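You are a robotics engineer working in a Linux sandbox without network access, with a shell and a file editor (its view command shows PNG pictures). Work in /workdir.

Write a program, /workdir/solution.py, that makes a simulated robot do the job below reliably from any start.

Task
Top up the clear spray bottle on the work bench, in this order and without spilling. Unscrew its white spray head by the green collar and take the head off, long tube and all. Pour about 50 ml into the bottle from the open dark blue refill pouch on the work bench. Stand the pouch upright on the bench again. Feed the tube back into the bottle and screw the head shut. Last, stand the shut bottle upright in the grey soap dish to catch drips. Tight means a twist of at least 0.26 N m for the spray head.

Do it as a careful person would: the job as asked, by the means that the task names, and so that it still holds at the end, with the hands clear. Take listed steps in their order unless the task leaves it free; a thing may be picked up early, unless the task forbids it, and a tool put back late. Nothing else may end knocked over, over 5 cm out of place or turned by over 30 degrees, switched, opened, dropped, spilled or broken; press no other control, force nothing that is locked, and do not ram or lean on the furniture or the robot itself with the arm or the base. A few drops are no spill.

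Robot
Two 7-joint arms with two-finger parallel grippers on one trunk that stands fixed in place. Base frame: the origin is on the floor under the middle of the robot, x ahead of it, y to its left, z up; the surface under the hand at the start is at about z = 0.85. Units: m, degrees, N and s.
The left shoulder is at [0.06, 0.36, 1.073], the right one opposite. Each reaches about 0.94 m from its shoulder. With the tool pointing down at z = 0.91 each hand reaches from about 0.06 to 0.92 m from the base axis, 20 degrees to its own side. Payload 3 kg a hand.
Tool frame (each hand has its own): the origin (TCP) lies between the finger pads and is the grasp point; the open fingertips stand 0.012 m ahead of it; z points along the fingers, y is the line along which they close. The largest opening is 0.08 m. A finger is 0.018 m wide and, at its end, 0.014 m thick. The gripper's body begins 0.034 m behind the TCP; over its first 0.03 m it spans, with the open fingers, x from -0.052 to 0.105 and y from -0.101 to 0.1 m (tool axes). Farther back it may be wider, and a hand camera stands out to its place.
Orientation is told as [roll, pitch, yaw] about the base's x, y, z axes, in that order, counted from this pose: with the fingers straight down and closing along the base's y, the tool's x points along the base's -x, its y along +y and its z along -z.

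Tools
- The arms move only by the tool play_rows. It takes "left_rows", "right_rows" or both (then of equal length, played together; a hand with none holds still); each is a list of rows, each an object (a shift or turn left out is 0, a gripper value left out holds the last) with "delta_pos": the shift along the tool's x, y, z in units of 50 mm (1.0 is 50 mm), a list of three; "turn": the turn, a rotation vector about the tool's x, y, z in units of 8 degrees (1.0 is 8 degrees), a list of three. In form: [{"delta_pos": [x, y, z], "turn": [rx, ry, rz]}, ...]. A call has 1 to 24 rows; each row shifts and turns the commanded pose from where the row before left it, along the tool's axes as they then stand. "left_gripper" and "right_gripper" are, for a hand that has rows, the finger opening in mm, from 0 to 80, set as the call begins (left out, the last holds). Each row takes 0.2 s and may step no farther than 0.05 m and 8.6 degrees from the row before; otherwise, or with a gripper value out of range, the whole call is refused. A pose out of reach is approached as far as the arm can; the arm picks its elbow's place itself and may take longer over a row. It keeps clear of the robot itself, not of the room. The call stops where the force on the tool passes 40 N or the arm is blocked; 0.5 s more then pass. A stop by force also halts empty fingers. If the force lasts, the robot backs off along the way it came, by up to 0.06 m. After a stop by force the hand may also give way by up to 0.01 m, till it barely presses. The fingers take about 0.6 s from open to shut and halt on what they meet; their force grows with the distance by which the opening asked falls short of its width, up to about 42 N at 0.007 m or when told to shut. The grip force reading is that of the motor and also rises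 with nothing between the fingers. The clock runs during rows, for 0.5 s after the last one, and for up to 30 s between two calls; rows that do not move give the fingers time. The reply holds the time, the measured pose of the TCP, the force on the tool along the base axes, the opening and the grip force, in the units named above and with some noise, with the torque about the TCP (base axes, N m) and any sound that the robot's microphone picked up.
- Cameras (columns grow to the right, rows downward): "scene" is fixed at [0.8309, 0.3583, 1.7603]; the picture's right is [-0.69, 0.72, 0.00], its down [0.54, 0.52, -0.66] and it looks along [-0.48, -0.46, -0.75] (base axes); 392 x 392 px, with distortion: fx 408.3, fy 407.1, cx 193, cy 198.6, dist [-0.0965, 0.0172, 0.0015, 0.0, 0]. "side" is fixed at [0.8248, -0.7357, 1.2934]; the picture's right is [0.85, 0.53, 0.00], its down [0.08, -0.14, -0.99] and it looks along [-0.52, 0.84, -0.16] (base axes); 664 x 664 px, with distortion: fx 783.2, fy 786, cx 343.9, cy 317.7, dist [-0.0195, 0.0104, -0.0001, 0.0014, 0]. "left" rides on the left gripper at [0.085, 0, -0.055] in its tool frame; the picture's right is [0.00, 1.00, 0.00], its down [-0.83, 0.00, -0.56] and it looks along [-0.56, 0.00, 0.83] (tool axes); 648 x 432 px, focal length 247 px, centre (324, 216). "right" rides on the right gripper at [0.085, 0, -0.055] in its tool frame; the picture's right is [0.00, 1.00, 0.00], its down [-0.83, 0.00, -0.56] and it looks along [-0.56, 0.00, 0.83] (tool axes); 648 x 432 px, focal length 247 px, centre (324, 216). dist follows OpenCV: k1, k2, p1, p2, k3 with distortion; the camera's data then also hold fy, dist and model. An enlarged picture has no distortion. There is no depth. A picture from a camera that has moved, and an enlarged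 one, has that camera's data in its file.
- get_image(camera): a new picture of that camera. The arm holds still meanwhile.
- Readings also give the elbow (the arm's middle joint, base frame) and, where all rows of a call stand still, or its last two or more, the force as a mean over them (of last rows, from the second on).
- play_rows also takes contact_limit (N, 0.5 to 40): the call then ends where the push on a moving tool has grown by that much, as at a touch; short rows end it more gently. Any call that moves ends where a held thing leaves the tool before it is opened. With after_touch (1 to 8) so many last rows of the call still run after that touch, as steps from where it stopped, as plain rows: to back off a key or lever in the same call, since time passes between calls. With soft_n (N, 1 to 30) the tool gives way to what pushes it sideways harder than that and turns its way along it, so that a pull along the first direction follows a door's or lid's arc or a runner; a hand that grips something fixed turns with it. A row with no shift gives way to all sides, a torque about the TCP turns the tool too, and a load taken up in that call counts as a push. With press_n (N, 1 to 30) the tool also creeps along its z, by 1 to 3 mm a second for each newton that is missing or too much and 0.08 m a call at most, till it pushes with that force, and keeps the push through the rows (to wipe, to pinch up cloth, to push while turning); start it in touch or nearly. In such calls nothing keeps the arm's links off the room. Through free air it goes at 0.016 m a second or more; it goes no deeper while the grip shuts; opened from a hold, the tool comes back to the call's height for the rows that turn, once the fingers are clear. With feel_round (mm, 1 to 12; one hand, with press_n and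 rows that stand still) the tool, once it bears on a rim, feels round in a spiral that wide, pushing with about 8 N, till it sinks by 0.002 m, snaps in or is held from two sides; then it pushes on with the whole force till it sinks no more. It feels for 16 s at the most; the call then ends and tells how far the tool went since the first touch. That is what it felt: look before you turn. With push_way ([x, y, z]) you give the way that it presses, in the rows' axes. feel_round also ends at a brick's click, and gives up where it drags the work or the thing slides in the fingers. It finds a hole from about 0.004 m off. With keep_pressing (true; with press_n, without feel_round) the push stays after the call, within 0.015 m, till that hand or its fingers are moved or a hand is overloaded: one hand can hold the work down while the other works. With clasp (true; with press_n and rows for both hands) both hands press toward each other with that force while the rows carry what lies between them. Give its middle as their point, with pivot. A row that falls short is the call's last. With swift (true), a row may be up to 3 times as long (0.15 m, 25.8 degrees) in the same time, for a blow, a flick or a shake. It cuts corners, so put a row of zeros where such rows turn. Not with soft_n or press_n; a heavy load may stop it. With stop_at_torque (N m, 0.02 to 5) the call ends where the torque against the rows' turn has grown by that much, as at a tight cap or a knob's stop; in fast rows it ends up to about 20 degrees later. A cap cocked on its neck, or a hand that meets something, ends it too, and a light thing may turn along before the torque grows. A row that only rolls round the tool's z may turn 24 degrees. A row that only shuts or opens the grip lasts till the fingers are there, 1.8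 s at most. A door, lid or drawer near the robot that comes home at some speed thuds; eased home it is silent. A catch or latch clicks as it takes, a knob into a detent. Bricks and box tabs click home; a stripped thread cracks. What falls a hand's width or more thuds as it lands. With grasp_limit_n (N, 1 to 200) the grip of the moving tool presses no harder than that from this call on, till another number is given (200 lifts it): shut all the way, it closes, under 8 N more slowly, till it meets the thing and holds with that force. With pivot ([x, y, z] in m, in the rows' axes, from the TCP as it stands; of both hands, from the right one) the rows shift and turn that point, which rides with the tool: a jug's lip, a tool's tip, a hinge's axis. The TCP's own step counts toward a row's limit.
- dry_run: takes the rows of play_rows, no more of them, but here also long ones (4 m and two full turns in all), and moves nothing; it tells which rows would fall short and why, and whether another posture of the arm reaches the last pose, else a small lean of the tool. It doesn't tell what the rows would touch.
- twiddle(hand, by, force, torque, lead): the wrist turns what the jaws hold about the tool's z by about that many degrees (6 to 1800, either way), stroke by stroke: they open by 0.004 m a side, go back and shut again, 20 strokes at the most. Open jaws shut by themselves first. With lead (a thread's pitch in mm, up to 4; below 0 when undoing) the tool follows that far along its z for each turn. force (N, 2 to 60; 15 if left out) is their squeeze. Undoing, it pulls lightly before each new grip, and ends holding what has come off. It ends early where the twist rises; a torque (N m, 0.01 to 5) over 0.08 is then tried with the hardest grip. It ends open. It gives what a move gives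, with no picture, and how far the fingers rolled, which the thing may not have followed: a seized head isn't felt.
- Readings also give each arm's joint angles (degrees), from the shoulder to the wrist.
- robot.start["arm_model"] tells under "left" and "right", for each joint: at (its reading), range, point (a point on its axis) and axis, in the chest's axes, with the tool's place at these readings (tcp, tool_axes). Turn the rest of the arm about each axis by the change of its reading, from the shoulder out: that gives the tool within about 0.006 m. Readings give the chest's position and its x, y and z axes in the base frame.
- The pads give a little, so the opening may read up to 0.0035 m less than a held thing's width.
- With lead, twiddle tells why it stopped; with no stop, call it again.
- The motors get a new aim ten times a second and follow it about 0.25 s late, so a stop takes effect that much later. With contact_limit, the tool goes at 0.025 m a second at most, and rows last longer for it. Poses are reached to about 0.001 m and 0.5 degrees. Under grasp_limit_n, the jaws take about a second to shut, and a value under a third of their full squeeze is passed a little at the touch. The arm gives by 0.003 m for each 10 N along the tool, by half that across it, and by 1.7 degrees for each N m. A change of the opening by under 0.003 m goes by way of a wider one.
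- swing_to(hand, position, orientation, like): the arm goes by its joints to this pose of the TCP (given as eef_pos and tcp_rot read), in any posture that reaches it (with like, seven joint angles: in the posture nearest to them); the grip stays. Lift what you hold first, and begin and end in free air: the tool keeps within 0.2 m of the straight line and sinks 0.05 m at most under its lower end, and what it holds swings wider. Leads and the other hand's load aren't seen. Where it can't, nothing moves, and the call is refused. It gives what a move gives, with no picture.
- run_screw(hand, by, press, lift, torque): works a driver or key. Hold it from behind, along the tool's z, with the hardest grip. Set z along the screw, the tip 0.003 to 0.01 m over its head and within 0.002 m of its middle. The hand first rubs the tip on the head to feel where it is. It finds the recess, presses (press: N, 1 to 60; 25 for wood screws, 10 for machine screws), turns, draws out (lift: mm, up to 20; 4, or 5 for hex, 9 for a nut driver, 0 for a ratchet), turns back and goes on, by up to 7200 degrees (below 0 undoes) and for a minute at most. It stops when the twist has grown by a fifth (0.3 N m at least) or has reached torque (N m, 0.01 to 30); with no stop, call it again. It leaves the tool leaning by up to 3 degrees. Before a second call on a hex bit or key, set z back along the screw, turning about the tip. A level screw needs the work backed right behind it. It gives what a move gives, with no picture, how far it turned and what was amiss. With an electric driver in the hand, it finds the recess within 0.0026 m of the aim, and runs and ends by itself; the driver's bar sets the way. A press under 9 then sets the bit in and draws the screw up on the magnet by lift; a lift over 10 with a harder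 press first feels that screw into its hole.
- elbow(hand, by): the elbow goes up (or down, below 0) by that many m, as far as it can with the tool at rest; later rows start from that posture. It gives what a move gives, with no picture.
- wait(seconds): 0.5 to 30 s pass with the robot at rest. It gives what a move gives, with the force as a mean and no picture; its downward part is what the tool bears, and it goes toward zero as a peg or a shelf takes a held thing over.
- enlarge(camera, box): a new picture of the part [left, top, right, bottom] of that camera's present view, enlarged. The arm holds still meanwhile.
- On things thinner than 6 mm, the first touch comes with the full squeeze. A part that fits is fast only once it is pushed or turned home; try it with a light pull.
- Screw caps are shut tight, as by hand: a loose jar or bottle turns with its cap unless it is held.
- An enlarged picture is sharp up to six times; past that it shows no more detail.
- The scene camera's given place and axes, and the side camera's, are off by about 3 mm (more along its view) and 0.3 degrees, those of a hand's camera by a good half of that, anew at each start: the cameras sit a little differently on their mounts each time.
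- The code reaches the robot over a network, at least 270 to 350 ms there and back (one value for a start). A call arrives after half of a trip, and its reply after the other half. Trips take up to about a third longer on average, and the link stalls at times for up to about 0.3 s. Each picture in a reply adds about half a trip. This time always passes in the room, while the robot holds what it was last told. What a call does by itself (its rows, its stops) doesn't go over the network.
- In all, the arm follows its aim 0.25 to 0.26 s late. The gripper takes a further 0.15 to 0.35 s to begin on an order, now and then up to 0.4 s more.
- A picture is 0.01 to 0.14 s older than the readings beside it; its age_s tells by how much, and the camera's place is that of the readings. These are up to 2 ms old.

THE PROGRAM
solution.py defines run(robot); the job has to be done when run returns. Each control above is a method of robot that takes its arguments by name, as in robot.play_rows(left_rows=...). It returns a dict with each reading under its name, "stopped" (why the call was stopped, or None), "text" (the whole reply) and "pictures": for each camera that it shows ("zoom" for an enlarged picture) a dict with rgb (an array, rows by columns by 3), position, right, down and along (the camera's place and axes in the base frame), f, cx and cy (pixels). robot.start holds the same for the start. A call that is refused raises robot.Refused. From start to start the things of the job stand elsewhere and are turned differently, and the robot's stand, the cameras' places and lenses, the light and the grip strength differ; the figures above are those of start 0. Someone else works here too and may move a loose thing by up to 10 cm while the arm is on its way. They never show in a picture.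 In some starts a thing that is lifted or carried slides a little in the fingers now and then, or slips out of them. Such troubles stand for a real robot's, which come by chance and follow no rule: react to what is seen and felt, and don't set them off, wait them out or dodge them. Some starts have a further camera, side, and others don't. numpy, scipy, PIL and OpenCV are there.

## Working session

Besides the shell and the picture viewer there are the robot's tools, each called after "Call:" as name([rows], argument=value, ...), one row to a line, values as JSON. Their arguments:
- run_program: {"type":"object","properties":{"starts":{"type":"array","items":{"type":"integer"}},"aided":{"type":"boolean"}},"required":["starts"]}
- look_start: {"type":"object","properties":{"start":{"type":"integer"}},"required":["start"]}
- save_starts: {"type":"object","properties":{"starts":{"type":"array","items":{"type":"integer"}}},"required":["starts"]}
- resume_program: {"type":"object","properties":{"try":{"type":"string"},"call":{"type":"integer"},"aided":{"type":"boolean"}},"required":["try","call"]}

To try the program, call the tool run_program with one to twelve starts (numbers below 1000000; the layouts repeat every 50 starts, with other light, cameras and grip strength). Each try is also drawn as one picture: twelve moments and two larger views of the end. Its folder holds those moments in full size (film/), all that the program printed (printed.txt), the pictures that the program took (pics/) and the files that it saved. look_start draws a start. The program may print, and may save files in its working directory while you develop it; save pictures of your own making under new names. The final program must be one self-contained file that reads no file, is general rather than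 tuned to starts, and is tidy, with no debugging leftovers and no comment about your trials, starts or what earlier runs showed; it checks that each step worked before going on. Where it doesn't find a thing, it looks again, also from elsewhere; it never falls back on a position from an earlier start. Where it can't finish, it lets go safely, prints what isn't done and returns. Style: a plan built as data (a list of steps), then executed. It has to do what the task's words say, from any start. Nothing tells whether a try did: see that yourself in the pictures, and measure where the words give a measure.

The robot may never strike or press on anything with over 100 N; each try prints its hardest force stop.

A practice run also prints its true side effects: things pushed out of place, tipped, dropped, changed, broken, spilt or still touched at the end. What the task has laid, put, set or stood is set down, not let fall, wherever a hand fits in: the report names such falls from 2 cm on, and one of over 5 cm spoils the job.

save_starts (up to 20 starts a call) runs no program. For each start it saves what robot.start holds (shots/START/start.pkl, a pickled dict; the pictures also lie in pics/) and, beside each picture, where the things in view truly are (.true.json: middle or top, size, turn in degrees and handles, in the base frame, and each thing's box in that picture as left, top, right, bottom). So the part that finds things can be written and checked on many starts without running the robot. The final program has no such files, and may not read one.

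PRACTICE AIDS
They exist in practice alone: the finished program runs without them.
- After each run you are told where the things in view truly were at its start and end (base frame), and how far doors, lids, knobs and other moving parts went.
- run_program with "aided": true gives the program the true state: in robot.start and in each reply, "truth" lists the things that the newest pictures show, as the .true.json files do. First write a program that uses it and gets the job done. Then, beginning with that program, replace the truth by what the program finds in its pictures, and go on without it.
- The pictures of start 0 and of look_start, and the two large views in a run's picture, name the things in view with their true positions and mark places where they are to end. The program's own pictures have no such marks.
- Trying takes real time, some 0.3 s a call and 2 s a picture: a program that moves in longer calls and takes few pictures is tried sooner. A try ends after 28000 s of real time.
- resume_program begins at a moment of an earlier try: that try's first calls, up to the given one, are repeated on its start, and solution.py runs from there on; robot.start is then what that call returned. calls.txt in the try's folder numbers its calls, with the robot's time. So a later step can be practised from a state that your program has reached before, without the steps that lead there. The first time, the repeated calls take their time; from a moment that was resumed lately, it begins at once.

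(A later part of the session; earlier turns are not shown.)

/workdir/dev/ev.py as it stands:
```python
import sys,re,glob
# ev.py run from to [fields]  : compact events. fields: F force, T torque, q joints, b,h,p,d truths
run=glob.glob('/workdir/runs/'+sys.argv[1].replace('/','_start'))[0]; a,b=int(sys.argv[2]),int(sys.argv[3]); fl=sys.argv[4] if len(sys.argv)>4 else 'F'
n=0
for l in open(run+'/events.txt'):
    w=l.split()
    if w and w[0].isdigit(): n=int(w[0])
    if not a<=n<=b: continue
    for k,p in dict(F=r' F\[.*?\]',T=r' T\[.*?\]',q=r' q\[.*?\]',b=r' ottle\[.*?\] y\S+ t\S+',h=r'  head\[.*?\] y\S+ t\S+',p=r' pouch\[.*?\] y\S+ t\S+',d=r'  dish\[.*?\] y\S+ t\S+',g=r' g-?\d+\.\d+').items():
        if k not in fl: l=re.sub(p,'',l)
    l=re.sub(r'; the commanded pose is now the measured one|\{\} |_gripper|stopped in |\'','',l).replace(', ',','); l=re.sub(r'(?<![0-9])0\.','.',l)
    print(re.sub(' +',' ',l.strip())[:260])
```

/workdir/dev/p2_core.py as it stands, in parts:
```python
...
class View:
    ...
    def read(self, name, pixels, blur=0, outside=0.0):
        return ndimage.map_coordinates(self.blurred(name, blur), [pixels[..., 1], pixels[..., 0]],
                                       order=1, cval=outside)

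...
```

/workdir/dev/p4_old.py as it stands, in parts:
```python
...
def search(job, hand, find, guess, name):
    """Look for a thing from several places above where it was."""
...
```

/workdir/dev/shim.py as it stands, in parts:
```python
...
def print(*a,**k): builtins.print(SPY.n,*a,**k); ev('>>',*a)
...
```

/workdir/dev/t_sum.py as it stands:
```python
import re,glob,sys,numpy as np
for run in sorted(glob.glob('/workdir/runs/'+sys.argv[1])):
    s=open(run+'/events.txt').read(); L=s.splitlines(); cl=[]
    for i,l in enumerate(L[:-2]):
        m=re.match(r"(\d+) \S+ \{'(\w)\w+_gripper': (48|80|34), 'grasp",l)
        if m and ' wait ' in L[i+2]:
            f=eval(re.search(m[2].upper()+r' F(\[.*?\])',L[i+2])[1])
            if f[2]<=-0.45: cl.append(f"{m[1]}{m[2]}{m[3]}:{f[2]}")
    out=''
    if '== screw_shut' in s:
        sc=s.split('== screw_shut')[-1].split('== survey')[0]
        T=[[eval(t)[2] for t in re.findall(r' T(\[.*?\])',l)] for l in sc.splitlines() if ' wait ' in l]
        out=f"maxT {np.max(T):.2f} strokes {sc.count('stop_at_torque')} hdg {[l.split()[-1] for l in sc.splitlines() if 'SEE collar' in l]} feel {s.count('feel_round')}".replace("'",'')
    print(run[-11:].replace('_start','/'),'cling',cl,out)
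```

Call:
run_program(starts=[1921,1952,1957,1963,1966,1974,1978,1983,1987,1991,1995,1999], aided=true)

```text
start 1921: the program ran to its end; ended at 819 s after 392 calls; force stops 0; side effects: none; picture: runs/052_start1921/film.png
truly, at the start (base frame, m): spray bottle middle [0.411, 0.05, 0.969], turned -90.0 degrees; open refill pouch middle [0.349, -0.122, 0.975], turned -66.0 degrees; bench top top [0.635, -0.07, 0.85], turned -90.0 degrees; soap dish middle [0.529, 0.142, 0.862], turned 128.0 degrees; spray head middle [0.411, 0.049, 0.999], turned -90.0 degrees; spray nozzle middle [0.411, 0.002, 1.12], turned to 90.0 degrees (shut 0.0, open 90.0); trigger middle [0.411, 0.016, 1.088], turned to -0.0 degrees (shut 0.0, open 19.0); clay mask jar middle [0.92, -0.24, 1.367], turned -80.0 degrees; lid middle [0.92, -0.24, 1.39], turned -80.0 degrees; mouthwash bottle middle [0.92, -0.11, 1.448], turned -89.0 degrees; lid middle [0.92, -0.11, 1.543], turned -89.0 degrees; shower gel bottle middle [0.92, 0.01, 1.43], turned -98.0 degrees
truly, at the end (base frame, m): spray bottle middle [0.531, 0.14, 0.978], turned -47.0 degrees; open refill pouch middle [0.391, -0.417, 0.975], turned 81.0 degrees; bench top top [0.635, -0.07, 0.85], turned -90.0 degrees; soap dish middle [0.529, 0.142, 0.862], turned 128.0 degrees; spray head middle [0.531, 0.14, 1.009], turned -45.0 degrees
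truly, parts that move: spray nozzle turns from 0 (shut) to 90 (open) degrees: 90 at the start, 90 to 90 on the way, 90 at the end; trigger turns from 0 (shut) to 19 (open) degrees: -0 at the start, -0 to -0 on the way, -0 at the end; middle bench drawer slides from 0 (shut) to 340 (open) mm: 0 at the start, 0 to 0 on the way, 0 at the end; right bench drawer slides from 0 (shut) to 340 (open) mm: 0 at the start, 0 to 0 on the way, 0 at the end
392 Done: poured about 49 ml.

start 1952: the program ran to its end; ended at 731 s after 369 calls; force stops 0; side effects: none; picture: runs/052_start1952/film.png
truly, at the start (base frame, m): spray bottle middle [0.48, 0.004, 0.969], turned -90.0 degrees; open refill pouch middle [0.434, -0.334, 0.975], turned -132.0 degrees; bench top top [0.635, -0.07, 0.85], turned -90.0 degrees; soap dish middle [0.694, -0.021, 0.862], turned 116.0 degrees; spray head middle [0.48, 0.003, 0.999], turned -90.0 degrees; spray nozzle middle [0.48, -0.044, 1.12], turned to 90.0 degrees (shut 0.0, open 90.0); trigger middle [0.48, -0.03, 1.088], turned to -0.0 degrees (shut 0.0, open 19.0); clay mask jar middle [0.92, -0.24, 1.367], turned -80.0 degrees; lid middle [0.92, -0.24, 1.39], turned -80.0 degrees
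truly, at the end (base frame, m): spray bottle middle [0.696, -0.022, 0.978], turned -55.0 degrees; open refill pouch middle [0.401, -0.416, 0.975], turned 79.0 degrees; bench top top [0.635, -0.07, 0.85], turned -90.0 degrees; soap dish middle [0.694, -0.021, 0.862], turned 116.0 degrees
truly, parts that move: spray nozzle turns from 0 (shut) to 90 (open) degrees: 90 at the start, 90 to 90 on the way, 90 at the end; trigger turns from 0 (shut) to 19 (open) degrees: -0 at the start, -0 to -0 on the way, -0 at the end; right bench drawer slides from 0 (shut) to 340 (open) mm: 0 at the start, 0 to 0 on the way, 0 at the end; middle bench drawer slides from 0 (shut) to 340 (open) mm: 0 at the start, 0 to 0 on the way, 0 at the end
369 Done: poured about 52 ml.

start 1957: the program ran to its end; ended at 751 s after 374 calls; force stops 0; side effects: none; picture: runs/052_start1957/film.png
truly, at the start (base frame, m): spray bottle middle [0.48, 0.153, 0.969], turned -90.0 degrees; open refill pouch middle [0.689, 0.02, 0.975], turned 163.0 degrees; bench top top [0.635, -0.02, 0.85], turned -90.0 degrees; soap dish middle [0.623, 0.217, 0.862], turned 97.0 degrees; spray head middle [0.48, 0.153, 0.999], turned -90.0 degrees; spray nozzle middle [0.48, 0.105, 1.12], turned to 90.0 degrees (shut 0.0, open 90.0); trigger middle [0.48, 0.12, 1.088], turned to -0.0 degrees (shut 0.0, open 19.0); soda crystals tub middle [0.92, 0.33, 1.405], turned -89.0 degrees
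truly, at the end (base frame, m): spray bottle middle [0.622, 0.215, 0.978], turned -74.0 degrees; open refill pouch middle [0.399, -0.417, 0.975], turned 81.0 degrees; bench top top [0.635, -0.02, 0.85], turned -90.0 degrees; soap dish middle [0.623, 0.217, 0.862], turned 98.0 degrees; spray head middle [0.622, 0.215, 1.009], turned -82.0 degrees; spray nozzle middle [0.629, 0.168, 1.129], turned to 90.0 degrees (shut 0.0, open 90.0)
truly, parts that move: spray nozzle turns from 0 (shut) to 90 (open) degrees: 90 at the start, 90 to 90 on the way, 90 at the end; trigger turns from 0 (shut) to 19 (open) degrees: -0 at the start, -0 to -0 on the way, -0 at the end; shower gel bottle flip lid turns from 0 (shut) to 150 (open) degrees: -0 at the start, -0 to -0 on the way, -0 at the end; middle bench drawer slides from 0 (shut) to 340 (open) mm: 0 at the start, 0 to 0 on the way, 0 at the end; right bench drawer slides from 0 (shut) to 340 (open) mm: 0 at the start, 0 to 0 on the way, 0 at the end; soap dispenser pump slides from 0 (shut) to 13 (open) mm: -0 at the start, -0 to -0 on the way, -0 at the end
374 Done: poured about 51 ml.

start 1963: the program ran to its end; ended at 734 s after 374 calls; force stops 0; side effects: none; picture: runs/052_start1963/film.png
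truly, at the start (base frame, m): spray bottle middle [0.43, 0.086, 0.969], turned -90.0 degrees; open refill pouch middle [0.358, -0.127, 0.975], turned -78.0 degrees; bench top top [0.585, 0.03, 0.85], turned -90.0 degrees; soap dish middle [0.597, 0.266, 0.862], turned -109.0 degrees; spray nozzle middle [0.43, 0.038, 1.12], turned to 90.0 degrees (shut 0.0, open 90.0); trigger middle [0.43, 0.053, 1.088], turned to -0.0 degrees (shut 0.0, open 19.0); spray head middle [0.43, 0.086, 0.999], turned -90.0 degrees; soda crystals tub middle [0.87, 0.38, 1.405], turned -89.0 degrees
truly, at the end (base frame, m): spray bottle middle [0.599, 0.263, 0.978], turned -98.0 degrees; open refill pouch middle [0.39, -0.417, 0.975], turned 82.0 degrees; bench top top [0.585, 0.03, 0.85], turned -90.0 degrees; soap dish middle [0.597, 0.266, 0.862], turned -109.0 degrees; spray nozzle middle [0.589, 0.216, 1.129], turned to 90.0 degrees (shut 0.0, open 90.0); spray head middle [0.599, 0.262, 1.009], turned -102.0 degrees; trigger middle [0.592, 0.23, 1.098], turned to -0.0 degrees (shut 0.0, open 19.0)
truly, parts that move: spray nozzle turns from 0 (shut) to 90 (open) degrees: 90 at the start, 90 to 90 on the way, 90 at the end; trigger turns from 0 (shut) to 19 (open) degrees: -0 at the start, -0 to -0 on the way, -0 at the end; middle bench drawer slides from 0 (shut) to 340 (open) mm: 0 at the start, 0 to 0 on the way, 0 at the end; right bench drawer slides from 0 (shut) to 340 (open) mm: 0 at the start, 0 to 0 on the way, 0 at the end; soap dispenser pump slides from 0 (shut) to 13 (open) mm: -0 at the start, -0 to -0 on the way, -0 at the end
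374 Done: poured about 50 ml.

start 1966: the program ran to its end; ended at 796 s after 396 calls; force stops 0; side effects: none; picture: runs/052_start1966/film.png
truly, at the start (base frame, m): spray bottle middle [0.626, -0.05, 0.969], turned -90.0 degrees; open refill pouch middle [0.578, -0.176, 0.975], turned 163.0 degrees; bench top top [0.835, -0.17, 0.85], turned -90.0 degrees; soap dish middle [0.669, 0.145, 0.862], turned -8.0 degrees; spray nozzle middle [0.626, -0.098, 1.12], turned to 90.0 degrees (shut 0.0, open 90.0); spray head middle [0.626, -0.05, 0.999], turned -90.0 degrees; trigger middle [0.626, -0.083, 1.088], turned to -0.0 degrees (shut 0.0, open 19.0)
truly, at the end (base frame, m): spray bottle middle [0.665, 0.145, 0.978], turned 3.0 degrees; open refill pouch middle [0.561, -0.417, 0.975], turned 79.0 degrees; bench top top [0.835, -0.17, 0.85], turned -90.0 degrees; soap dish middle [0.669, 0.145, 0.862], turned -8.0 degrees
truly, parts that move: spray nozzle turns from 0 (shut) to 90 (open) degrees: 90 at the start, 90 to 90 on the way, 90 at the end; trigger turns from 0 (shut) to 19 (open) degrees: -0 at the start, -0 to -0 on the way, -0 at the end; utility room light switch turns from -7 (shut) to 7 (open) degrees: 7 at the start, 7 to 7 on the way, 7 at the end; bathroom light switch turns from -7 (shut) to 7 (open) degrees: 7 at the start, 7 to 7 on the way, 7 at the end; middle bench drawer slides from 0 (shut) to 340 (open) mm: 0 at the start, 0 to 0 on the way, 0 at the end; left bench drawer slides from 0 (shut) to 340 (open) mm: 0 at the start, 0 to 0 on the way, 0 at the end; right bench drawer slides from 0 (shut) to 340 (open) mm: 0 at the start, 0 to 0 on the way, 0 at the end
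396 Done: poured about 50 ml.

start 1974: the program ran to its end; ended at 809 s after 404 calls; force stops 0; side effects: none; picture: runs/052_start1974/film.png
truly, at the start (base frame, m): spray bottle middle [0.371, 0.1, 0.969], turned -90.0 degrees; open refill pouch middle [0.308, -0.294, 0.975], turned 47.0 degrees; bench top top [0.585, -0.02, 0.85], turned -90.0 degrees; soap dish middle [0.58, 0.011, 0.862], turned -26.0 degrees; spray head middle [0.371, 0.099, 0.999], turned -90.0 degrees; spray nozzle middle [0.371, 0.052, 1.12], turned to 90.0 degrees (shut 0.0, open 90.0); clay mask jar middle [0.87, -0.19, 1.367], turned -80.0 degrees; lid middle [0.87, -0.19, 1.39], turned -80.0 degrees; trigger middle [0.371, 0.066, 1.088], turned to -0.0 degrees (shut 0.0, open 19.0); soda crystals tub middle [0.87, 0.33, 1.405], turned -89.0 degrees; junior shampoo bottle middle [0.87, 0.17, 1.439], turned -80.0 degrees; lid middle [0.87, 0.33, 1.466], turned -89.0 degrees; mouthwash bottle middle [0.87, -0.06, 1.448], turned -89.0 degrees; junior shampoo bottle flip lid middle [0.87, 0.17, 1.542], turned to -0.0 degrees (shut 0.0, open 150.0); shower gel bottle middle [0.87, 0.06, 1.43], turned -98.0 degrees; lid middle [0.87, -0.06, 1.543], turned -89.0 degrees
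truly, at the end (base frame, m): spray bottle middle [0.582, 0.012, 0.978], turned -14.0 degrees; open refill pouch middle [0.351, -0.401, 0.975], turned 78.0 degrees; bench top top [0.585, -0.02, 0.85], turned -90.0 degrees; soap dish middle [0.58, 0.011, 0.862], turned -26.0 degrees
truly, parts that move: spray nozzle turns from 0 (shut) to 90 (open) degrees: 90 at the start, 90 to 90 on the way, 90 at the end; trigger turns from 0 (shut) to 19 (open) degrees: -0 at the start, -0 to -0 on the way, -0 at the end; junior shampoo bottle flip lid turns from 0 (shut) to 150 (open) degrees: -0 at the start, -0 to -0 on the way, -0 at the end; right bench drawer slides from 0 (shut) to 340 (open) mm: 0 at the start, 0 to 0 on the way, 0 at the end; middle bench drawer slides from 0 (shut) to 340 (open) mm: 0 at the start, 0 to 0 on the way, 0 at the end
404 Done: poured about 48 ml.

start 1978: the program ran to its end; ended at 851 s after 426 calls; force stops 0; side effects: none; picture: runs/052_start1978/film.png
truly, at the start (base frame, m): spray bottle middle [0.43, 0.04, 0.969], turned -90.0 degrees; open refill pouch middle [0.365, -0.119, 0.975], turned 141.0 degrees; bench top top [0.585, -0.02, 0.85], turned -90.0 degrees; soap dish middle [0.568, 0.041, 0.862], turned 54.0 degrees; spray nozzle middle [0.43, -0.008, 1.12], turned to 90.0 degrees (shut 0.0, open 90.0); trigger middle [0.43, 0.007, 1.088], turned to -0.0 degrees (shut 0.0, open 19.0); spray head middle [0.43, 0.04, 0.999], turned -90.0 degrees; junior shampoo bottle middle [0.87, 0.17, 1.439], turned -80.0 degrees; junior shampoo bottle flip lid middle [0.87, 0.17, 1.542], turned to -0.0 degrees (shut 0.0, open 150.0); soda crystals tub middle [0.87, 0.33, 1.405], turned -89.0 degrees
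truly, at the end (base frame, m): spray bottle middle [0.563, 0.038, 0.978], turned -120.0 degrees; open refill pouch middle [0.39, -0.421, 0.975], turned 81.0 degrees; bench top top [0.585, -0.02, 0.85], turned -90.0 degrees; soap dish middle [0.568, 0.041, 0.862], turned 54.0 degrees
truly, parts that move: spray nozzle turns from 0 (shut) to 90 (open) degrees: 90 at the start, 90 to 90 on the way, 90 at the end; trigger turns from 0 (shut) to 19 (open) degrees: -0 at the start, -0 to -0 on the way, -0 at the end; junior shampoo bottle flip lid turns from 0 (shut) to 150 (open) degrees: -0 at the start, -0 to -0 on the way, -0 at the end; shower gel bottle flip lid turns from 0 (shut) to 150 (open) degrees: -0 at the start, -0 to -0 on the way, -0 at the end; middle bench drawer slides from 0 (shut) to 340 (open) mm: 0 at the start, 0 to 0 on the way, 0 at the end
163 Setback: the pouch has slid in the fingers.
426 Done: poured about 48 ml.

start 1983: the program ran to its end; ended at 838 s after 420 calls; force stops 0; side effects: none; picture: runs/052_start1983/film.png
truly, at the start (base frame, m): spray bottle middle [0.48, 0.025, 0.969], turned -90.0 degrees; open refill pouch middle [0.415, -0.126, 0.975], turned 101.0 degrees; bench top top [0.635, -0.02, 0.85], turned -90.0 degrees; soap dish middle [0.72, 0.03, 0.862], turned -74.0 degrees; spray nozzle middle [0.48, -0.023, 1.12], turned to 90.0 degrees (shut 0.0, open 90.0); spray head middle [0.48, 0.025, 0.999], turned -90.0 degrees; trigger middle [0.48, -0.008, 1.088], turned to -0.0 degrees (shut 0.0, open 19.0); junior shampoo bottle middle [0.92, 0.17, 1.439], turned -80.0 degrees; soda crystals tub middle [0.92, 0.33, 1.405], turned -89.0 degrees; lid middle [0.92, 0.33, 1.466], turned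 -89.0 degrees; junior shampoo bottle flip lid middle [0.92, 0.17, 1.542], turned to -0.0 degrees (shut 0.0, open 150.0); shower gel bottle middle [0.92, 0.06, 1.43], turned -98.0 degrees
truly, at the end (base frame, m): spray bottle middle [0.72, 0.028, 0.978], turned -57.0 degrees; open refill pouch middle [0.401, -0.414, 0.975], turned 79.0 degrees; bench top top [0.635, -0.02, 0.85], turned -90.0 degrees; soap dish middle [0.72, 0.03, 0.862], turned -74.0 degrees
truly, parts that move: spray nozzle turns from 0 (shut) to 90 (open) degrees: 90 at the start, 90 to 90 on the way, 90 at the end; trigger turns from 0 (shut) to 19 (open) degrees: -0 at the start, -0 to -0 on the way, -0 at the end; junior shampoo bottle flip lid turns from 0 (shut) to 150 (open) degrees: -0 at the start, -0 to -0 on the way, -0 at the end; middle bench drawer slides from 0 (shut) to 340 (open) mm: 0 at the start, 0 to 0 on the way, 0 at the end; shower gel bottle flip lid turns from 0 (shut) to 150 (open) degrees: -0 at the start, -0 to -0 on the way, -0 at the end
420 Done: poured about 51 ml.

start 1987: the program ran to its end; ended at 797 s after 401 calls; force stops 0; side effects: none; picture: runs/052_start1987/film.png
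truly, at the start (base frame, m): spray bottle middle [0.36, 0.1, 0.969], turned -90.0 degrees; open refill pouch middle [0.531, 0.011, 0.975], turned 41.0 degrees; bench top top [0.585, -0.02, 0.85], turned -90.0 degrees; soap dish middle [0.437, 0.359, 0.862], turned -36.0 degrees; spray nozzle middle [0.36, 0.052, 1.12], turned to 90.0 degrees (shut 0.0, open 90.0); trigger middle [0.36, 0.066, 1.088], turned to -0.0 degrees (shut 0.0, open 19.0); spray head middle [0.36, 0.099, 0.999], turned -90.0 degrees; shower gel bottle middle [0.87, 0.06, 1.43], turned -98.0 degrees
truly, at the end (base frame, m): spray bottle middle [0.438, 0.359, 0.978], turned -21.0 degrees; open refill pouch middle [0.347, -0.399, 0.975], turned 81.0 degrees; bench top top [0.585, -0.02, 0.85], turned -90.0 degrees; soap dish middle [0.437, 0.359, 0.862], turned -36.0 degrees; spray head middle [0.438, 0.359, 1.009], turned -29.0 degrees; spray nozzle middle [0.479, 0.335, 1.129], turned to 90.0 degrees (shut 0.0, open 90.0); trigger middle [0.467, 0.343, 1.098], turned to -0.0 degrees (shut 0.0, open 19.0)
truly, parts that move: spray nozzle turns from 0 (shut) to 90 (open) degrees: 90 at the start, 90 to 90 on the way, 90 at the end; trigger turns from 0 (shut) to 19 (open) degrees: -0 at the start, -0 to -0 on the way, -0 at the end; middle bench drawer slides from 0 (shut) to 340 (open) mm: 0 at the start, 0 to 0 on the way, 0 at the end; right bench drawer slides from 0 (shut) to 340 (open) mm: 0 at the start, 0 to 0 on the way, 0 at the end; left bench drawer slides from 0 (shut) to 340 (open) mm: 0 at the start, 0 to 0 on the way, 0 at the end
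401 Done: poured about 51 ml.

start 1991: the program ran to its end; ended at 840 s after 424 calls; force stops 0; side effects: none; picture: runs/052_start1991/film.png
truly, at the start (base frame, m): spray bottle middle [0.43, -0.042, 0.969], turned -90.0 degrees; open refill pouch middle [0.475, -0.146, 0.975], turned 178.0 degrees; bench top top [0.585, -0.07, 0.85], turned -90.0 degrees; soap dish middle [0.606, 0.103, 0.862], turned -18.0 degrees; spray nozzle middle [0.43, -0.09, 1.12], turned to 90.0 degrees (shut 0.0, open 90.0); spray head middle [0.43, -0.043, 0.999], turned -90.0 degrees; trigger middle [0.43, -0.076, 1.088], turned to -0.0 degrees (shut 0.0, open 19.0); junior shampoo bottle middle [0.87, 0.12, 1.439], turned -80.0 degrees; soda crystals tub middle [0.87, 0.28, 1.405], turned -89.0 degrees; lid middle [0.87, 0.28, 1.466], turned -89.0 degrees; shower gel bottle middle [0.87, 0.01, 1.43], turned -98.0 degrees; junior shampoo bottle flip lid middle [0.87, 0.12, 1.542], turned to -0.0 degrees (shut 0.0, open 150.0)
truly, at the end (base frame, m): spray bottle middle [0.606, 0.102, 0.978], turned -16.0 degrees; open refill pouch middle [0.4, -0.419, 0.975], turned 81.0 degrees; bench top top [0.585, -0.07, 0.85], turned -90.0 degrees; soap dish middle [0.606, 0.103, 0.862], turned -18.0 degrees
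truly, parts that move: spray nozzle turns from 0 (shut) to 90 (open) degrees: 90 at the start, 90 to 90 on the way, 90 at the end; trigger turns from 0 (shut) to 19 (open) degrees: -0 at the start, -0 to -0 on the way, -0 at the end; junior shampoo bottle flip lid turns from 0 (shut) to 150 (open) degrees: -0 at the start, -0 to -0 on the way, -0 at the end; shower gel bottle flip lid turns from 0 (shut) to 150 (open) degrees: -0 at the start, -0 to -0 on the way, -0 at the end; middle bench drawer slides from 0 (shut) to 340 (open) mm: 0 at the start, 0 to 0 on the way, 0 at the end; left bench drawer slides from 0 (shut) to 340 (open) mm: 0 at the start, 0 to 0 on the way, 0 at the end; soap dispenser pump slides from 0 (shut) to 13 (open) mm: -0 at the start, -0 to -0 on the way, -0 at the end
424 Done: poured about 51 ml.

start 1995: the program ran to its end; ended at 881 s after 422 calls; force stops 0; side effects: none; picture: runs/052_start1995/film.png
truly, at the start (base frame, m): spray bottle middle [0.43, 0.095, 0.969], turned -90.0 degrees; open refill pouch middle [0.428, -0.343, 0.975], turned -129.0 degrees; bench top top [0.585, -0.07, 0.85], turned -90.0 degrees; soap dish middle [0.609, -0.059, 0.862], turned 40.0 degrees; spray nozzle middle [0.43, 0.047, 1.12], turned to 90.0 degrees (shut 0.0, open 90.0); spray head middle [0.43, 0.094, 0.999], turned -90.0 degrees; trigger middle [0.43, 0.061, 1.088], turned to -0.0 degrees (shut 0.0, open 19.0); clay mask jar middle [0.87, -0.24, 1.367], turned -80.0 degrees; lid middle [0.87, -0.24, 1.39], turned -80.0 degrees
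truly, at the end (base frame, m): spray bottle middle [0.608, -0.059, 0.978], turned -119.0 degrees; open refill pouch middle [0.391, -0.416, 0.975], turned 81.0 degrees; bench top top [0.585, -0.07, 0.85], turned -90.0 degrees; soap dish middle [0.609, -0.059, 0.862], turned 40.0 degrees; spray nozzle middle [0.576, -0.095, 1.129], turned to 90.0 degrees (shut 0.0, open 90.0)
truly, parts that move: spray nozzle turns from 0 (shut) to 90 (open) degrees: 90 at the start, 90 to 90 on the way, 90 at the end; trigger turns from 0 (shut) to 19 (open) degrees: -0 at the start, -0 to -0 on the way, -0 at the end; right bench drawer slides from 0 (shut) to 340 (open) mm: 0 at the start, 0 to 0 on the way, 0 at the end; middle bench drawer slides from 0 (shut) to 340 (open) mm: 0 at the start, 0 to 0 on the way, 0 at the end; left bench drawer slides from 0 (shut) to 340 (open) mm: 0 at the start, 0 to 0 on the way, 0 at the end
338 Setback: the bottle has slid in the fingers.
422 Done: poured about 50 ml.

start 1999: the program ran to its end; ended at 796 s after 398 calls; force stops 0; side effects: none; picture: runs/052_start1999/film.png
truly, at the start (base frame, m): spray bottle middle [0.58, -0.004, 0.969], turned -90.0 degrees; open refill pouch middle [0.759, -0.077, 0.975], turned -141.0 degrees; bench top top [0.735, -0.07, 0.85], turned -90.0 degrees; soap dish middle [0.688, 0.122, 0.862], turned -23.0 degrees; spray head middle [0.58, -0.004, 0.999], turned -90.0 degrees; spray nozzle middle [0.58, -0.052, 1.12], turned to 90.0 degrees (shut 0.0, open 90.0); trigger middle [0.58, -0.037, 1.088], turned to -0.0 degrees (shut 0.0, open 19.0)
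truly, at the end (base frame, m): spray bottle middle [0.687, 0.122, 0.978], turned -13.0 degrees; open refill pouch middle [0.461, -0.416, 0.975], turned 80.0 degrees; bench top top [0.735, -0.07, 0.85], turned -90.0 degrees; soap dish middle [0.688, 0.122, 0.862], turned -23.0 degrees
truly, parts that move: spray nozzle turns from 0 (shut) to 90 (open) degrees: 90 at the start, 90 to 90 on the way, 90 at the end; trigger turns from 0 (shut) to 19 (open) degrees: -0 at the start, -0 to -0 on the way, -0 at the end; middle bench drawer slides from 0 (shut) to 340 (open) mm: 0 at the start, 0 to 0 on the way, 0 at the end; right bench drawer slides from 0 (shut) to 340 (open) mm: 0 at the start, 0 to 0 on the way, 0 at the end; left bench drawer slides from 0 (shut) to 340 (open) mm: 0 at the start, 0 to 0 on the way, 0 at the end
26 Setback: the pouch is not seen where it was expected.
398 Done: poured about 51 ml.
```

```bash
cd /workdir; cat > dev/t_cling2.py <<'P'
import re,glob,sys,numpy as np
np.set_printoptions(suppress=True,precision=1,linewidth=200)
def tr(l,n):
    m=re.search(n+r'(\[.*?\]) y(\S+) t(\S+)',l)
    return None if not m else np.r_[np.array(eval(m[1]))*1000,float(m[2]),float(m[3]) if m[3]!='None' else 0]
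for run in sorted(glob.glob('/workdir/runs/'+sys.argv[1]+'/events.txt')):
    L=open(run).read().splitlines()
    for i,l in enumerate(L[:-8]):
        if "contact_limit': 2.5" in l and 'STOP' in l and re.search(r"\{'\w+_gripper': 48\}",L[i+2]):
            a=tr(l,'ottle')
            F=[eval(re.search(r' F(\[.*?\])',L[k])[1])[2] for k in (i,i+1,i+2)]
            print(run.split('/')[3][-4:],l.split()[0],F,*[] if a is None else [(tr(L[k],'ottle')-a).astype(int).tolist() for k in (i+2,i+7)])
P
python3 dev/t_cling2.py '052*'; python3 dev/t_sum.py '052*' 2>&1 | tail -20; cat dev/t_spill.py; cat dev/t_end.py
```

```text
1921 20 [0.0, 3.6, 0.2] [1, 0, 0, 0, 0] [1, 0, 0, 0, 0]
1921 58 [0.2, 4.0, 0.0] [1, 0, 0, 0, 0] [1, 0, 0, 0, 0]
1921 381 [0.1, 5.9, 0.0] [1, -1, -1, 0, 0] [1, -1, -1, 0, 0]
1952 37 [0.2, 2.8, 0.7] [-1, 1, 0, 0, 0] [-1, 1, 0, 0, 0]
1952 358 [-0.5, 2.7, -0.5] [0, 0, -1, 0, 0] [0, 0, -1, 0, 0]
1957 37 [0.6, 3.0, 0.3] [2, -1, 0, -1, 0] [2, 0, 0, -1, 0]
1957 363 [-0.9, 2.8, 0.6] [0, 0, 0, 0, 0] [0, 0, 0, 0, 0]
1963 38 [0.6, 3.3, 0.0] [-1, 0, 0, 0, 0] [-1, 0, 0, 0, 0]
1963 364 [-0.4, 0.5, 0.3] [0, 1, -1, 0, 0] [0, 1, -1, 0, 0]
1966 21 [0.2, 2.5, 0.0] [0, 0, 0, 0, 0] [0, 0, 0, 0, 0]
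1966 57 [0.6, 2.5, -0.5] [0, 3, -1, 0, -1] [0, 18, -2, 0, -4]
1966 385 [0.8, 2.7, -0.2] [0, -1, -1, 0, 0] [0, -1, -1, 0, 0]
1974 37 [-0.1, 2.6, 0.2] [1, 0, 0, 0, 0] [0, 0, 0, 0, 0]
1974 393 [0.1, 3.5, -0.1] [0, 0, 0, 0, 0] [0, 0, 0, 0, 0]
1978 20 [0.0, 3.6, 0.7] [-1, 0, 0, 0, 0] [-1, 0, 0, 0, 0]
1978 56 [-0.2, 3.1, -0.3] [-1, 0, 0, 0, 0] [-1, 0, 0, 0, 0]
1978 416 [-0.2, 2.6, -0.1] [-2, 0, -1, 0, 0] [-2, 0, -1, 0, 0]
1983 20 [-0.2, 5.4, -0.3] [0, 0, 0, 0, 0] [0, 0, 0, 0, 0]
1983 57 [0.2, 3.3, -0.5] [2, 0, 0, -1, 0] [2, 0, 0, -1, 0]
1983 409 [0.7, 2.4, -0.2] [0, -1, -1, 0, 0] [0, -1, -1, 0, 0]
1987 37 [0.0, 6.5, 0.8] [1, 1, 0, 1, 1] [0, 1, 0, 1, 0]
1987 390 [0.0, 2.7, 0.0] [1, 0, -1, 0, 0] [1, 0, -1, 0, 0]
1991 20 [0.1, 4.4, 0.4] [0, 0, 0, 0, 0] [0, 0, 0, 0, 0]
1991 57 [0.8, 2.5, 0.5] [-1, 0, 0, 0, 0] [-1, 0, 0, 0, 0]
1991 413 [-0.1, 2.4, -1.4] [1, -1, -1, 0, 0] [1, -1, -1, 0, 0]
1995 37 [0.2, 2.3, 0.2] [-3, 0, 0, -1, -1] [-3, 0, 0, -1, -1]
1995 340 [0.2, 2.0, 0.5] [2, 3, -1, -1, -2] [4, 5, -1, 7, -3]
1995 412 [-0.1, 4.6, 0.8] [0, 0, -1, 0, 0] [0, 0, -1, 0, 0]
1999 47 [-0.1, 2.5, -0.5] [1, 0, 0, 0, 0] [1, 0, 0, 0, 0]
1999 387 [-0.5, 2.4, 0.0] [0, 0, -1, 0, 0] [0, 0, -1, 0, 0]
2/1921 cling [] maxT 0.51 strokes 5 hdg [-6, -6, -5, -7, -6, -6] feel 1
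2/1952 cling [] maxT 0.46 strokes 5 hdg [-2, -5, -5, -5, -6, -5] feel 0
2/1957 cling [] maxT 0.45 strokes 5 hdg [5, 5, 5, -8, -8, -8] feel 0
2/1963 cling [] maxT 0.51 strokes 5 hdg [-3, -3, -3, -3, -4, -4] feel 0
2/1966 cling [] maxT 0.53 strokes 5 hdg [6, 5, 5, 3, 2, 2] feel 1
2/1974 cling ['231l48:-1.28'] maxT 0.48 strokes 5 hdg [-1, -1, -6, -5, -5, -6, -6] feel 1
2/1978 cling ['112l80:-0.5', '145r80:-0.46'] maxT 0.48 strokes 5 hdg [-3, -7, -8, -9, -10, -10] feel 0
2/1983 cling [] maxT 0.47 strokes 5 hdg [4, 3, 3, 3, 3, 3] feel 1
2/1987 cling [] maxT 0.48 strokes 5 hdg [-1, -2, -3, -3, -8, -8] feel 1
2/1991 cling ['108r48:-6.63'] maxT 0.47 strokes 5 hdg [2, 2, 2, 3, 2, 2] feel 1
2/1995 cling [] maxT 0.47 strokes 5 hdg [7, 6, 6, 4, -2, -3] feel 1
2/1999 cling [] maxT 0.44 strokes 5 hdg [3, 3, 3, 2, -3, -3] feel 1
import sys; sys.path.insert(0,'/workdir/dev')
from data import *
# the bench round the pouring place, from the last survey's right view
ims=[]
for run in sorted(glob.glob('/workdir/runs/'+sys.argv[1])):
    F=files(run); Z=[loadpic(f) for f in F if 'zoom' in f]
    W=[p for p in Z if abs(heading_of(p['along'])+135)<4 and abs(p['position'][2]-1.215)<0.01]
    if not W: continue
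    b=W[0]['position'][:2]+0.055*toward(-135)-(-0.039,0.261)
    R=[p for p in (loadpic(f) for f in F if 'right' in f) if abs(p['position'][1]+0.14)<0.01 and p['position'][2]>1.4][-1]
    v=View(R,1/np.median(R['rgb'].reshape(-1,3),axis=0),np.zeros(3))
    ims.append(label(crop(v,bgr(v),point(b,0),0.13,250),run.split('start')[1]))
n=int(sys.argv[2]); ims+=[0*ims[0]]*(-len(ims)%n)
cv2.imwrite('tmp/a.png',np.vstack([np.hstack(ims[i:i+n]) for i in range(0,len(ims),n)]))
import sys; sys.path.insert(0,'/workdir/dev')
from data import *
rows=[]
for run in sorted(glob.glob('/workdir/runs/'+sys.argv[1])):
    end=cv2.resize(cv2.imread(sorted(glob.glob(run+'/film/*.png'))[-1]),(250,250))
    Z=[loadpic(f) for f in files(run) if 'zoom' in f]
    # level pictures: left camera at its watch pose, aimed low
    def aim(p):
        d=p['along']+p['right']*(p['rgb'].shape[1]/2-p['cx'])/p['f']+p['down']*(p['rgb'].shape[0]/2-p['cy'])/p['f']; return d/norm(d)
    L=[p for p in Z if abs(heading_of(p['along'])+135)<4 and abs(p['position'][2]-1.215)<0.01 and aim(p)[2]<-0.6]
    def sq(p):
        im=p['rgb'][...,::-1]; h,w=im.shape[:2]; return cv2.resize(im[:,(w-h)//2:(w+h)//2],(125,125),interpolation=cv2.INTER_AREA)
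    last=Z[-1]
    rows.append(label(np.vstack([end,np.hstack([sq(L[0]),sq(L[-1])]),cv2.resize(last['rgb'][...,::-1],(250,167),interpolation=cv2.INTER_AREA)]).copy(),run.split('start')[1]))
n=(len(rows)+1)//2
cv2.imwrite('tmp/a.png',np.vstack([np.hstack(rows[:n]),np.hstack(rows[-n:])]))
```

```bash
cd /workdir; grep -n "SEE\|>>" runs/052_start1999/events.txt | head -24 | cut -c1-200
```

```text
6:SEE head [0, 1, 2, 3] [0.5815, -0.0031, 267.4706, 0.0] 0.49  err [1.5, 0.9] -3
7:SEE bottle [0, 1, 2, 3] [0.58, -0.0044, 264.7133, 0.0] 0.19  err [-0.0, -0.4] -5
8:SEE pouch [0, 1, 2, 3] [0.7604, -0.0766, 219.7639, 0.0] 0.28  err [1.4, 0.4] 1
9:SEE dish [0, 1, 2, 3] [0.6882, 0.1228, 157.181, 0.0] 0.49  err [0.2, 0.8] -180
16:SEE pouch [4] [0.7581, -0.0763, 220.8238, 0.0] 0.53  err [-0.9, 0.7] 2
29:SEE pouch [5] [0.463, -0.4199, 81.1956, 0.0] 0.29 NONE err [2.0, 1.1] 1
30:>> Setback: the pouch is not seen where it was expected.
35:SEE head [6, 7, 8, 9] [0.5814, -0.0031, 267.3829, 0.0] 0.49  err [1.4, 0.9] -3
36:SEE bottle [6, 7, 8, 9] [0.5804, -0.0046, 264.0978, 0.0] 0.19  err [0.4, -0.6] -6
37:SEE pouch [6, 7, 8, 9] [0.4615, -0.4209, 80.0361, 0.0] 0.31  err [0.5, 0.1] 0
38:SEE dish [6, 7, 8, 9] [0.6889, 0.1223, 156.9903, 0.0] 0.5  err [0.9, 0.3] 180
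45:SEE head [10] [0.5788, -0.0029, 270.2082, 0.0] 0.37  err [-1.2, 1.1] 0
48:SEE collar [11] [0.5792, -0.0027, 270.2082, 0.0] 0.5  err [-0.8, 1.3] 0
62:SEE collar [12] [0.4698, 0.0496, 272.8253, 0.0] 0.49  err [-1.2, 1.6] 0
67:SEE collar [13] [0.4697, 0.0492, 272.8253, 0.0] 0.59  err [-1.3, 1.2] 0
72:SEE collar [14] [0.4693, 0.0485, 277.8253, 0.0] 0.49  err [0.3, 1.5] 1
87:SEE collar [15] [0.4703, 0.0512, 379.8253, 0.001] 0.52  err [0.3, 2.2] 0
92:SEE collar [16] [0.4742, 0.0514, 409.8253, 0.001] 0.4  err [2.2, 1.4] 1
102:SEE collar [17] [0.4713, 0.0508, 504.8253, 0.0019] 0.41  err [0.3, 1.8] 1
117:SEE collar [18] [0.4692, 0.0489, 544.8253, 0.0024] 0.55  err [0.2, 0.9] 3
123:SEE collar [19] [0.4696, 0.0496, 549.8253, 0.0024] 0.46  err [0.6, 1.6] 3
133:SEE collar [20] [0.4706, 0.0487, 659.8253, 0.0034] 0.5  err [-0.4, 1.7] 4
152:SEE neck [21, 22] [0.4709, 0.049, 709.8253, 0.0] 0.23  err [0.9, -0.0] 79
155:SEE pouch [23] [0.4614, -0.4177, 79.8977, 0.0] 0.5  err [0.4, 3.3] 0
```

```bash
cd /workdir; python3 dev/ev.py 052/1966 52 68 Fb; echo; python3 dev/ev.py 052/1995 336 350 Fb; echo;  python3 dev/ev.py 052/1991 105 114 Fb
```

```text
53 120.5 {left: 48} L [.6593,.01,1.0784] F[.5,.0,-.4] w.0481 | ottle[.66,.008,.969] y-89.0 t0
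54 122.0 {left: 0,grasp_limit_n: 200} L [.6594,.0102,1.0785] F[.5,-.9,-.5] w.0323 | ottle[.66,.008,.969] y-89.0 t0
55 123.8 L [.6594,.0098,1.1085] F[.9,-.3,-.6] w.0325 | ottle[.659,.014,.987] y-91.0 t4
56 126.1 L [.5692,.0499,1.1088] F[.7,.0,-.8] w.0325 | ottle[.569,.054,.987] y-91.0 t4
57 129.3 {contact_limit: 2.5} L [.5699,.0501,1.0925] F[-.3,.2,.6] w.0325 STOP row 12 (left hand): the force on the tool changed by as much as was asked; the commanded pose now lies on the rows line,as far along as the tool got | ottle[.57,.054,.971] y-91.0 t4
58 130.8 L [.5699,.0502,1.0925] F[.9,.0,2.5] w.0325 | ottle[.57,.054,.971] y-91.0 t4
59 133.1 {left: 48} L [.5698,.0503,1.0884] F[.0,-.7,-.5] w.048 | ottle[.57,.057,.97] y-91.0 t3
60 134.5 L [.57,.0504,1.092] F[.5,-1.2,.0] w.048 | ottle[.569,.058,.971] y-91.0 t5
61 135.8 {left: 48,grasp_limit_n: 200} L [.57,.0504,1.0918] F[.1,-.6,-.3] w.048 | ottle[.569,.058,.971] y-91.0 t5
62 137.3 L [.57,.0505,1.0954] F[-.8,.8,.1] w.048 | ottle[.569,.059,.972] y-91.0 t6
63 wait L F[.13,.27,-.25] R F[.08,.21,-.04]
64 140.7 L [.5828,.1289,1.0923] F[.6,-.8,.1] w.048 | ottle[.57,.072,.969] y-91.0 t0
SEE collar [11] [.57,.0735,270.9734,.0] .36 err [-.0,2.5] 2
66 143.2 L [.5696,.1526,1.0783] F[.3,-.8,.5] w.048 | ottle[.57,.072,.969] y-91.0 t0
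== unscrew 66
67 147.2 R [.5695,-.0077,1.0786] F[.5,-.3,.6] w.0335 | ottle[.57,.072,.969] y-91.0 t0
68 149.1 {right: 80} R [.5707,-.0046,.9605] F[-.2,-.2,1.0] w.0796 | ottle[.57,.072,.969] y-91.0 t0
SEE collar [12] [.5698,.0742,270.9734,.0] .58 err [-.2,3.2] 2

336 744.1 {left: 0,grasp_limit_n: 200} L [.4515,.0443,1.0787] F[-.6,.3,.2] w.032 | ottle[.45,.044,.969] y-90.0 t1
337 746.6 L [.4508,.0438,1.1185] F[.3,-.5,-1.6] w.0324 | ottle[.455,.048,.999] y-88.0 t3
SEE nozzle 54 False
>> Setback: the bottle has slid in the fingers.
339 751.4 {contact_limit: 2.5} L [.4512,.0432,1.0913] F[.0,.5,-.4] w.0324 | ottle[.455,.047,.972] y-88.0 t3
340 753.0 {contact_limit: 2.5} L [.4512,.0431,1.0894] F[1.0,.2,.2] w.0325 STOP row 4 (left hand): the force on the tool changed by as much as was asked; the commanded pose now lies on the rows line,as far along as the tool got | ottle[.455,.047,.97] y-88.0 t3
341 754.6 L [.4511,.0444,1.0893] F[-.1,.3,2.0] w.0325 | ottle[.455,.048,.97] y-89.0 t2
342 757.3 {left: 48} L [.4506,.0436,1.0852] F[-.3,-.1,.5] w.0477 | ottle[.457,.05,.969] y-89.0 t1
343 758.8 L [.4506,.0438,1.0892] F[.8,.0,-.1] w.0475 | ottle[.457,.05,.969] y-89.0 t1
344 760.1 {left: 48,grasp_limit_n: 200} L [.4507,.0438,1.0891] F[.2,.5,.3] w.0475 | ottle[.457,.05,.969] y-89.0 t1
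345 761.6 L [.4508,.0437,1.0923] F[.3,1.1,.4] w.0473 | ottle[.457,.05,.969] y-89.0 t1
346 wait L F[-.06,.22,.31] R F[.09,-.21,.07]
347 765.2 L [.4077,.1114,1.0902] F[-.1,.0,.0] w.0476 | ottle[.459,.052,.969] y-81.0 t0
348 769.8 {left: 80} L [.3885,.2194,1.3193] F[.7,1.1,-.4] w.0794 | ottle[.46,.053,.969] y-81.0 t0
349 774.3 {left: 80} L [.3587,.3809,1.4197] F[.1,.9,-.9] w.0794 | ottle[.46,.053,.969] y-81.0 t0

105 226.2 {right: 48} R [.4478,.0525,1.0801] F[.4,-.1,.1] w.0483 | ottle[.45,.049,.969] y-62.0 t0
106 227.8 {right: 0,grasp_limit_n: 200} R [.4481,.0523,1.0803] F[1.0,1.2,.5] w.0322 | ottle[.45,.049,.969] y-62.0 t0
107 230.9 {stop_at_torque: .8} L [.4501,.0707,.9601] F[2.8,1.5,.3] w.0492 R [.4471,.0525,1.0807] F[-3.5,-1.5,-.3] w.0321 | ottle[.449,.05,.969] y-94.0 t0
108 232.5 {right: 48,grasp_limit_n: 200} R [.4484,.0531,1.081] F[1.0,2.5,-.6] w.0479 | ottle[.447,.047,.97] y-95.0 t1
109 233.9 R [.4484,.0527,1.0819] F[2.7,3.3,-5.9] w.0478 | ottle[.447,.047,.971] y-95.0 t1
110 wait L F[-1.88,-2.8,5.32] R F[1.97,2.83,-6.63]
111 236.7 R [.449,.0533,1.081] F[1.3,2.3,9.3] w.0479 | ottle[.447,.048,.97] y-94.0 t1
112 238.1 R [.4491,.0527,1.082] F[1.2,2.6,-7.1] w.0479 | ottle[.448,.048,.971] y-94.0 t1
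113 wait L F[-.89,-1.77,5.96] R F[.86,1.6,-6.43]
114 240.8 R [.4481,.052,1.0774] F[.3,.2,.2] w.0478 | ottle[.448,.049,.97] y-94.0 t1
```

```bash
cd /workdir; python3 dev/t_spill.py '052*' 6
```

```text
(no output)
```

View /workdir/tmp/a.png

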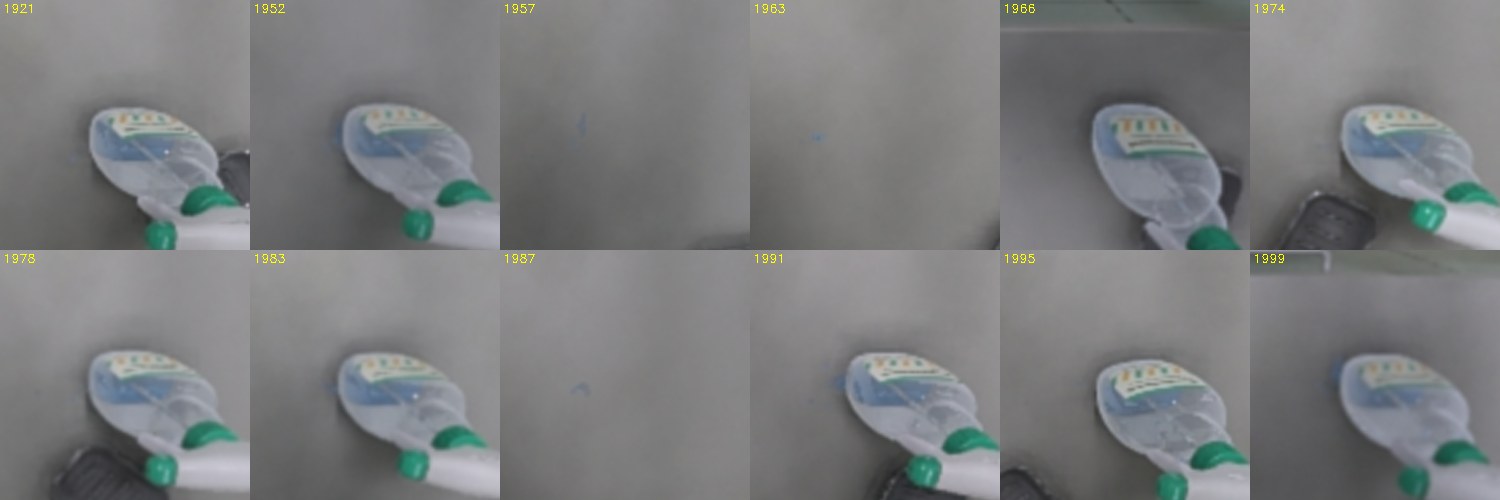

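```bash
cd /workdir; for r in 037 042 043; do python3 dev/t_spill.py "$r*" 12; cp tmp/a.png tmp/s$r.png; done; python3 - <<'P'
import cv2,numpy as np
I=[cv2.imread(f'/workdir/tmp/s{r}.png') for r in('037','042','043')]
rows=[]
for im in I:
    t=[im[:,i*250:i*250+130][np.r_[0:18,70:200]] for i in range(12)]
    rows.append(np.hstack(t))
cv2.imwrite('/workdir/tmp/a.png',np.vstack(rows))
P
```

```text
(no output)
```

View /workdir/tmp/a.png

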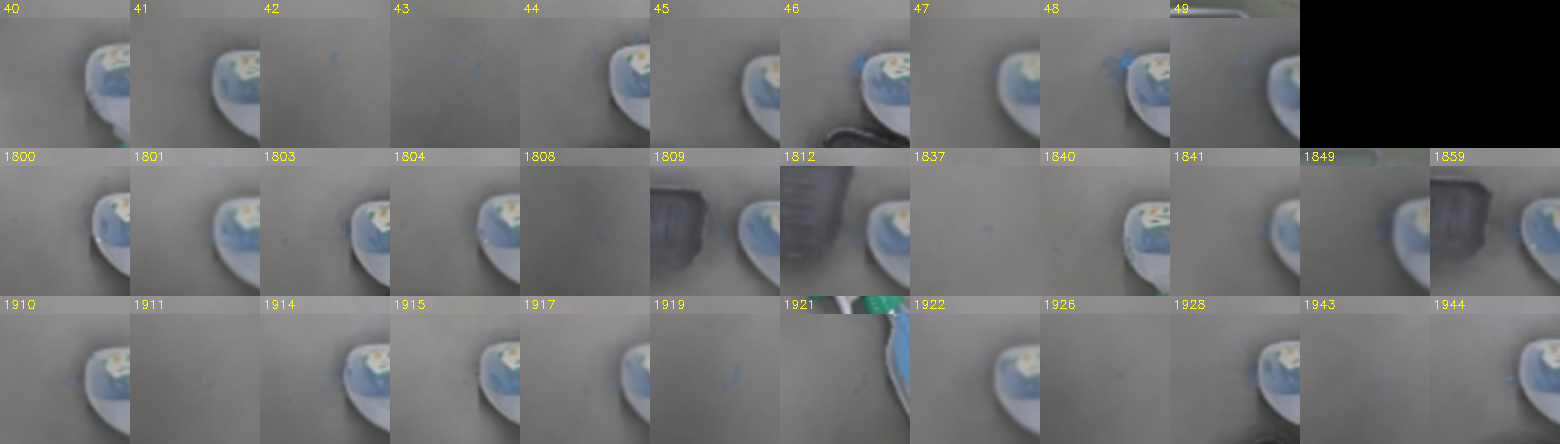

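```bash
cd /workdir; for d in runs/052_*; do echo -n "${d: -4} "; grep "SEE level" $d/events.txt | awk '{printf "%s ", $4}'; grep "SEE seat" $d/events.txt | tail -n +2 | sed 's/.*\[/[/; s/\].*/]/; s/ //g' | tr '\n' ' '; echo; done
```

```text
1921 57.3 65.6 80.0 99.5 106.6 [-0.8,0.8,2.4] [-0.8,0.7,2.4] [-0.6,0.8,2.4] [-0.6,0.5,2.4] [-0.4,0.8,2.4] 
1952 46.7 56.3 72.3 92.2 98.6 [-0.3,-0.1,0.9] [-0.1,-0.1,0.9] [0.1,0.0,0.9] [0.2,-0.2,0.9] [0.2,-0.2,0.9] 
1957 72.0 82.2 96.6 115.8 122.6 [0.2,0.1,1.4] [-0.1,-0.0,1.4] [0.1,0.1,1.4] [-0.2,-0.1,1.3] [0.4,-0.2,1.3] 
1963 55.7 63.0 78.7 97.0 105.9 [-1.0,0.0,-0.4] [-1.1,0.5,-0.4] [-0.8,0.1,-0.4] [-0.7,0.0,-0.4] [-0.8,0.1,-0.4] 
1966 56.3 62.4 78.4 97.0 106.6 [-0.9,0.6,-0.5] [-1.1,0.4,-0.5] [-0.9,0.7,-0.5] [-0.8,0.6,-0.5] [-0.6,0.6,-0.5] 
1974 56.3 63.4 88.3 104.3 [0.2,0.1,1.1] [0.6,-0.0,1.1] [2.8,-0.2,1.1] [2.8,0.0,1.1] 
1978 62.7 70.1 85.1 105.6 110.7 [0.0,-0.5,-0.0] [-1.4,-0.7,-0.0] [-1.0,-0.8,-0.0] [-0.8,-0.6,-0.0] [-0.4,-0.5,-0.0] [-0.4,-0.9,-0.0] 
1983 63.7 73.6 87.4 106.6 114.6 [-0.5,-0.2,0.5] [-0.4,0.0,0.5] [-0.1,-0.3,0.5] [-0.1,-0.3,0.5] [0.1,-0.1,0.5] 
1987 70.1 77.1 93.4 112.3 120.6 [-0.7,-0.4,-0.0] [-1.2,-0.2,-0.0] [-0.4,-0.3,-0.0] [-0.6,-0.2,-0.0] [-0.2,-0.5,-0.0] 
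1991 61.8 70.4 84.5 103.4 112.3 [-0.5,0.0,-0.0] [-1.0,0.6,-0.0] [-0.7,0.3,-0.0] [-0.5,-0.2,-0.1] [-0.4,0.2,-0.1] 
1995 65.9 74.6 92.2 110.1 116.2 [-0.4,-1.0,0.0] [-0.2,-0.2,0.0] [0.1,-0.7,0.0] [-0.2,-0.8,0.0] [0.1,-0.6,-0.0] 
1999 55.7 62.7 75.5 95.0 106.6 [-0.9,0.9,-0.8] [-1.2,0.7,-0.8] [-1.3,1.0,-0.8] [-0.8,0.8,-0.8] [-0.8,0.9,-0.8] 
```

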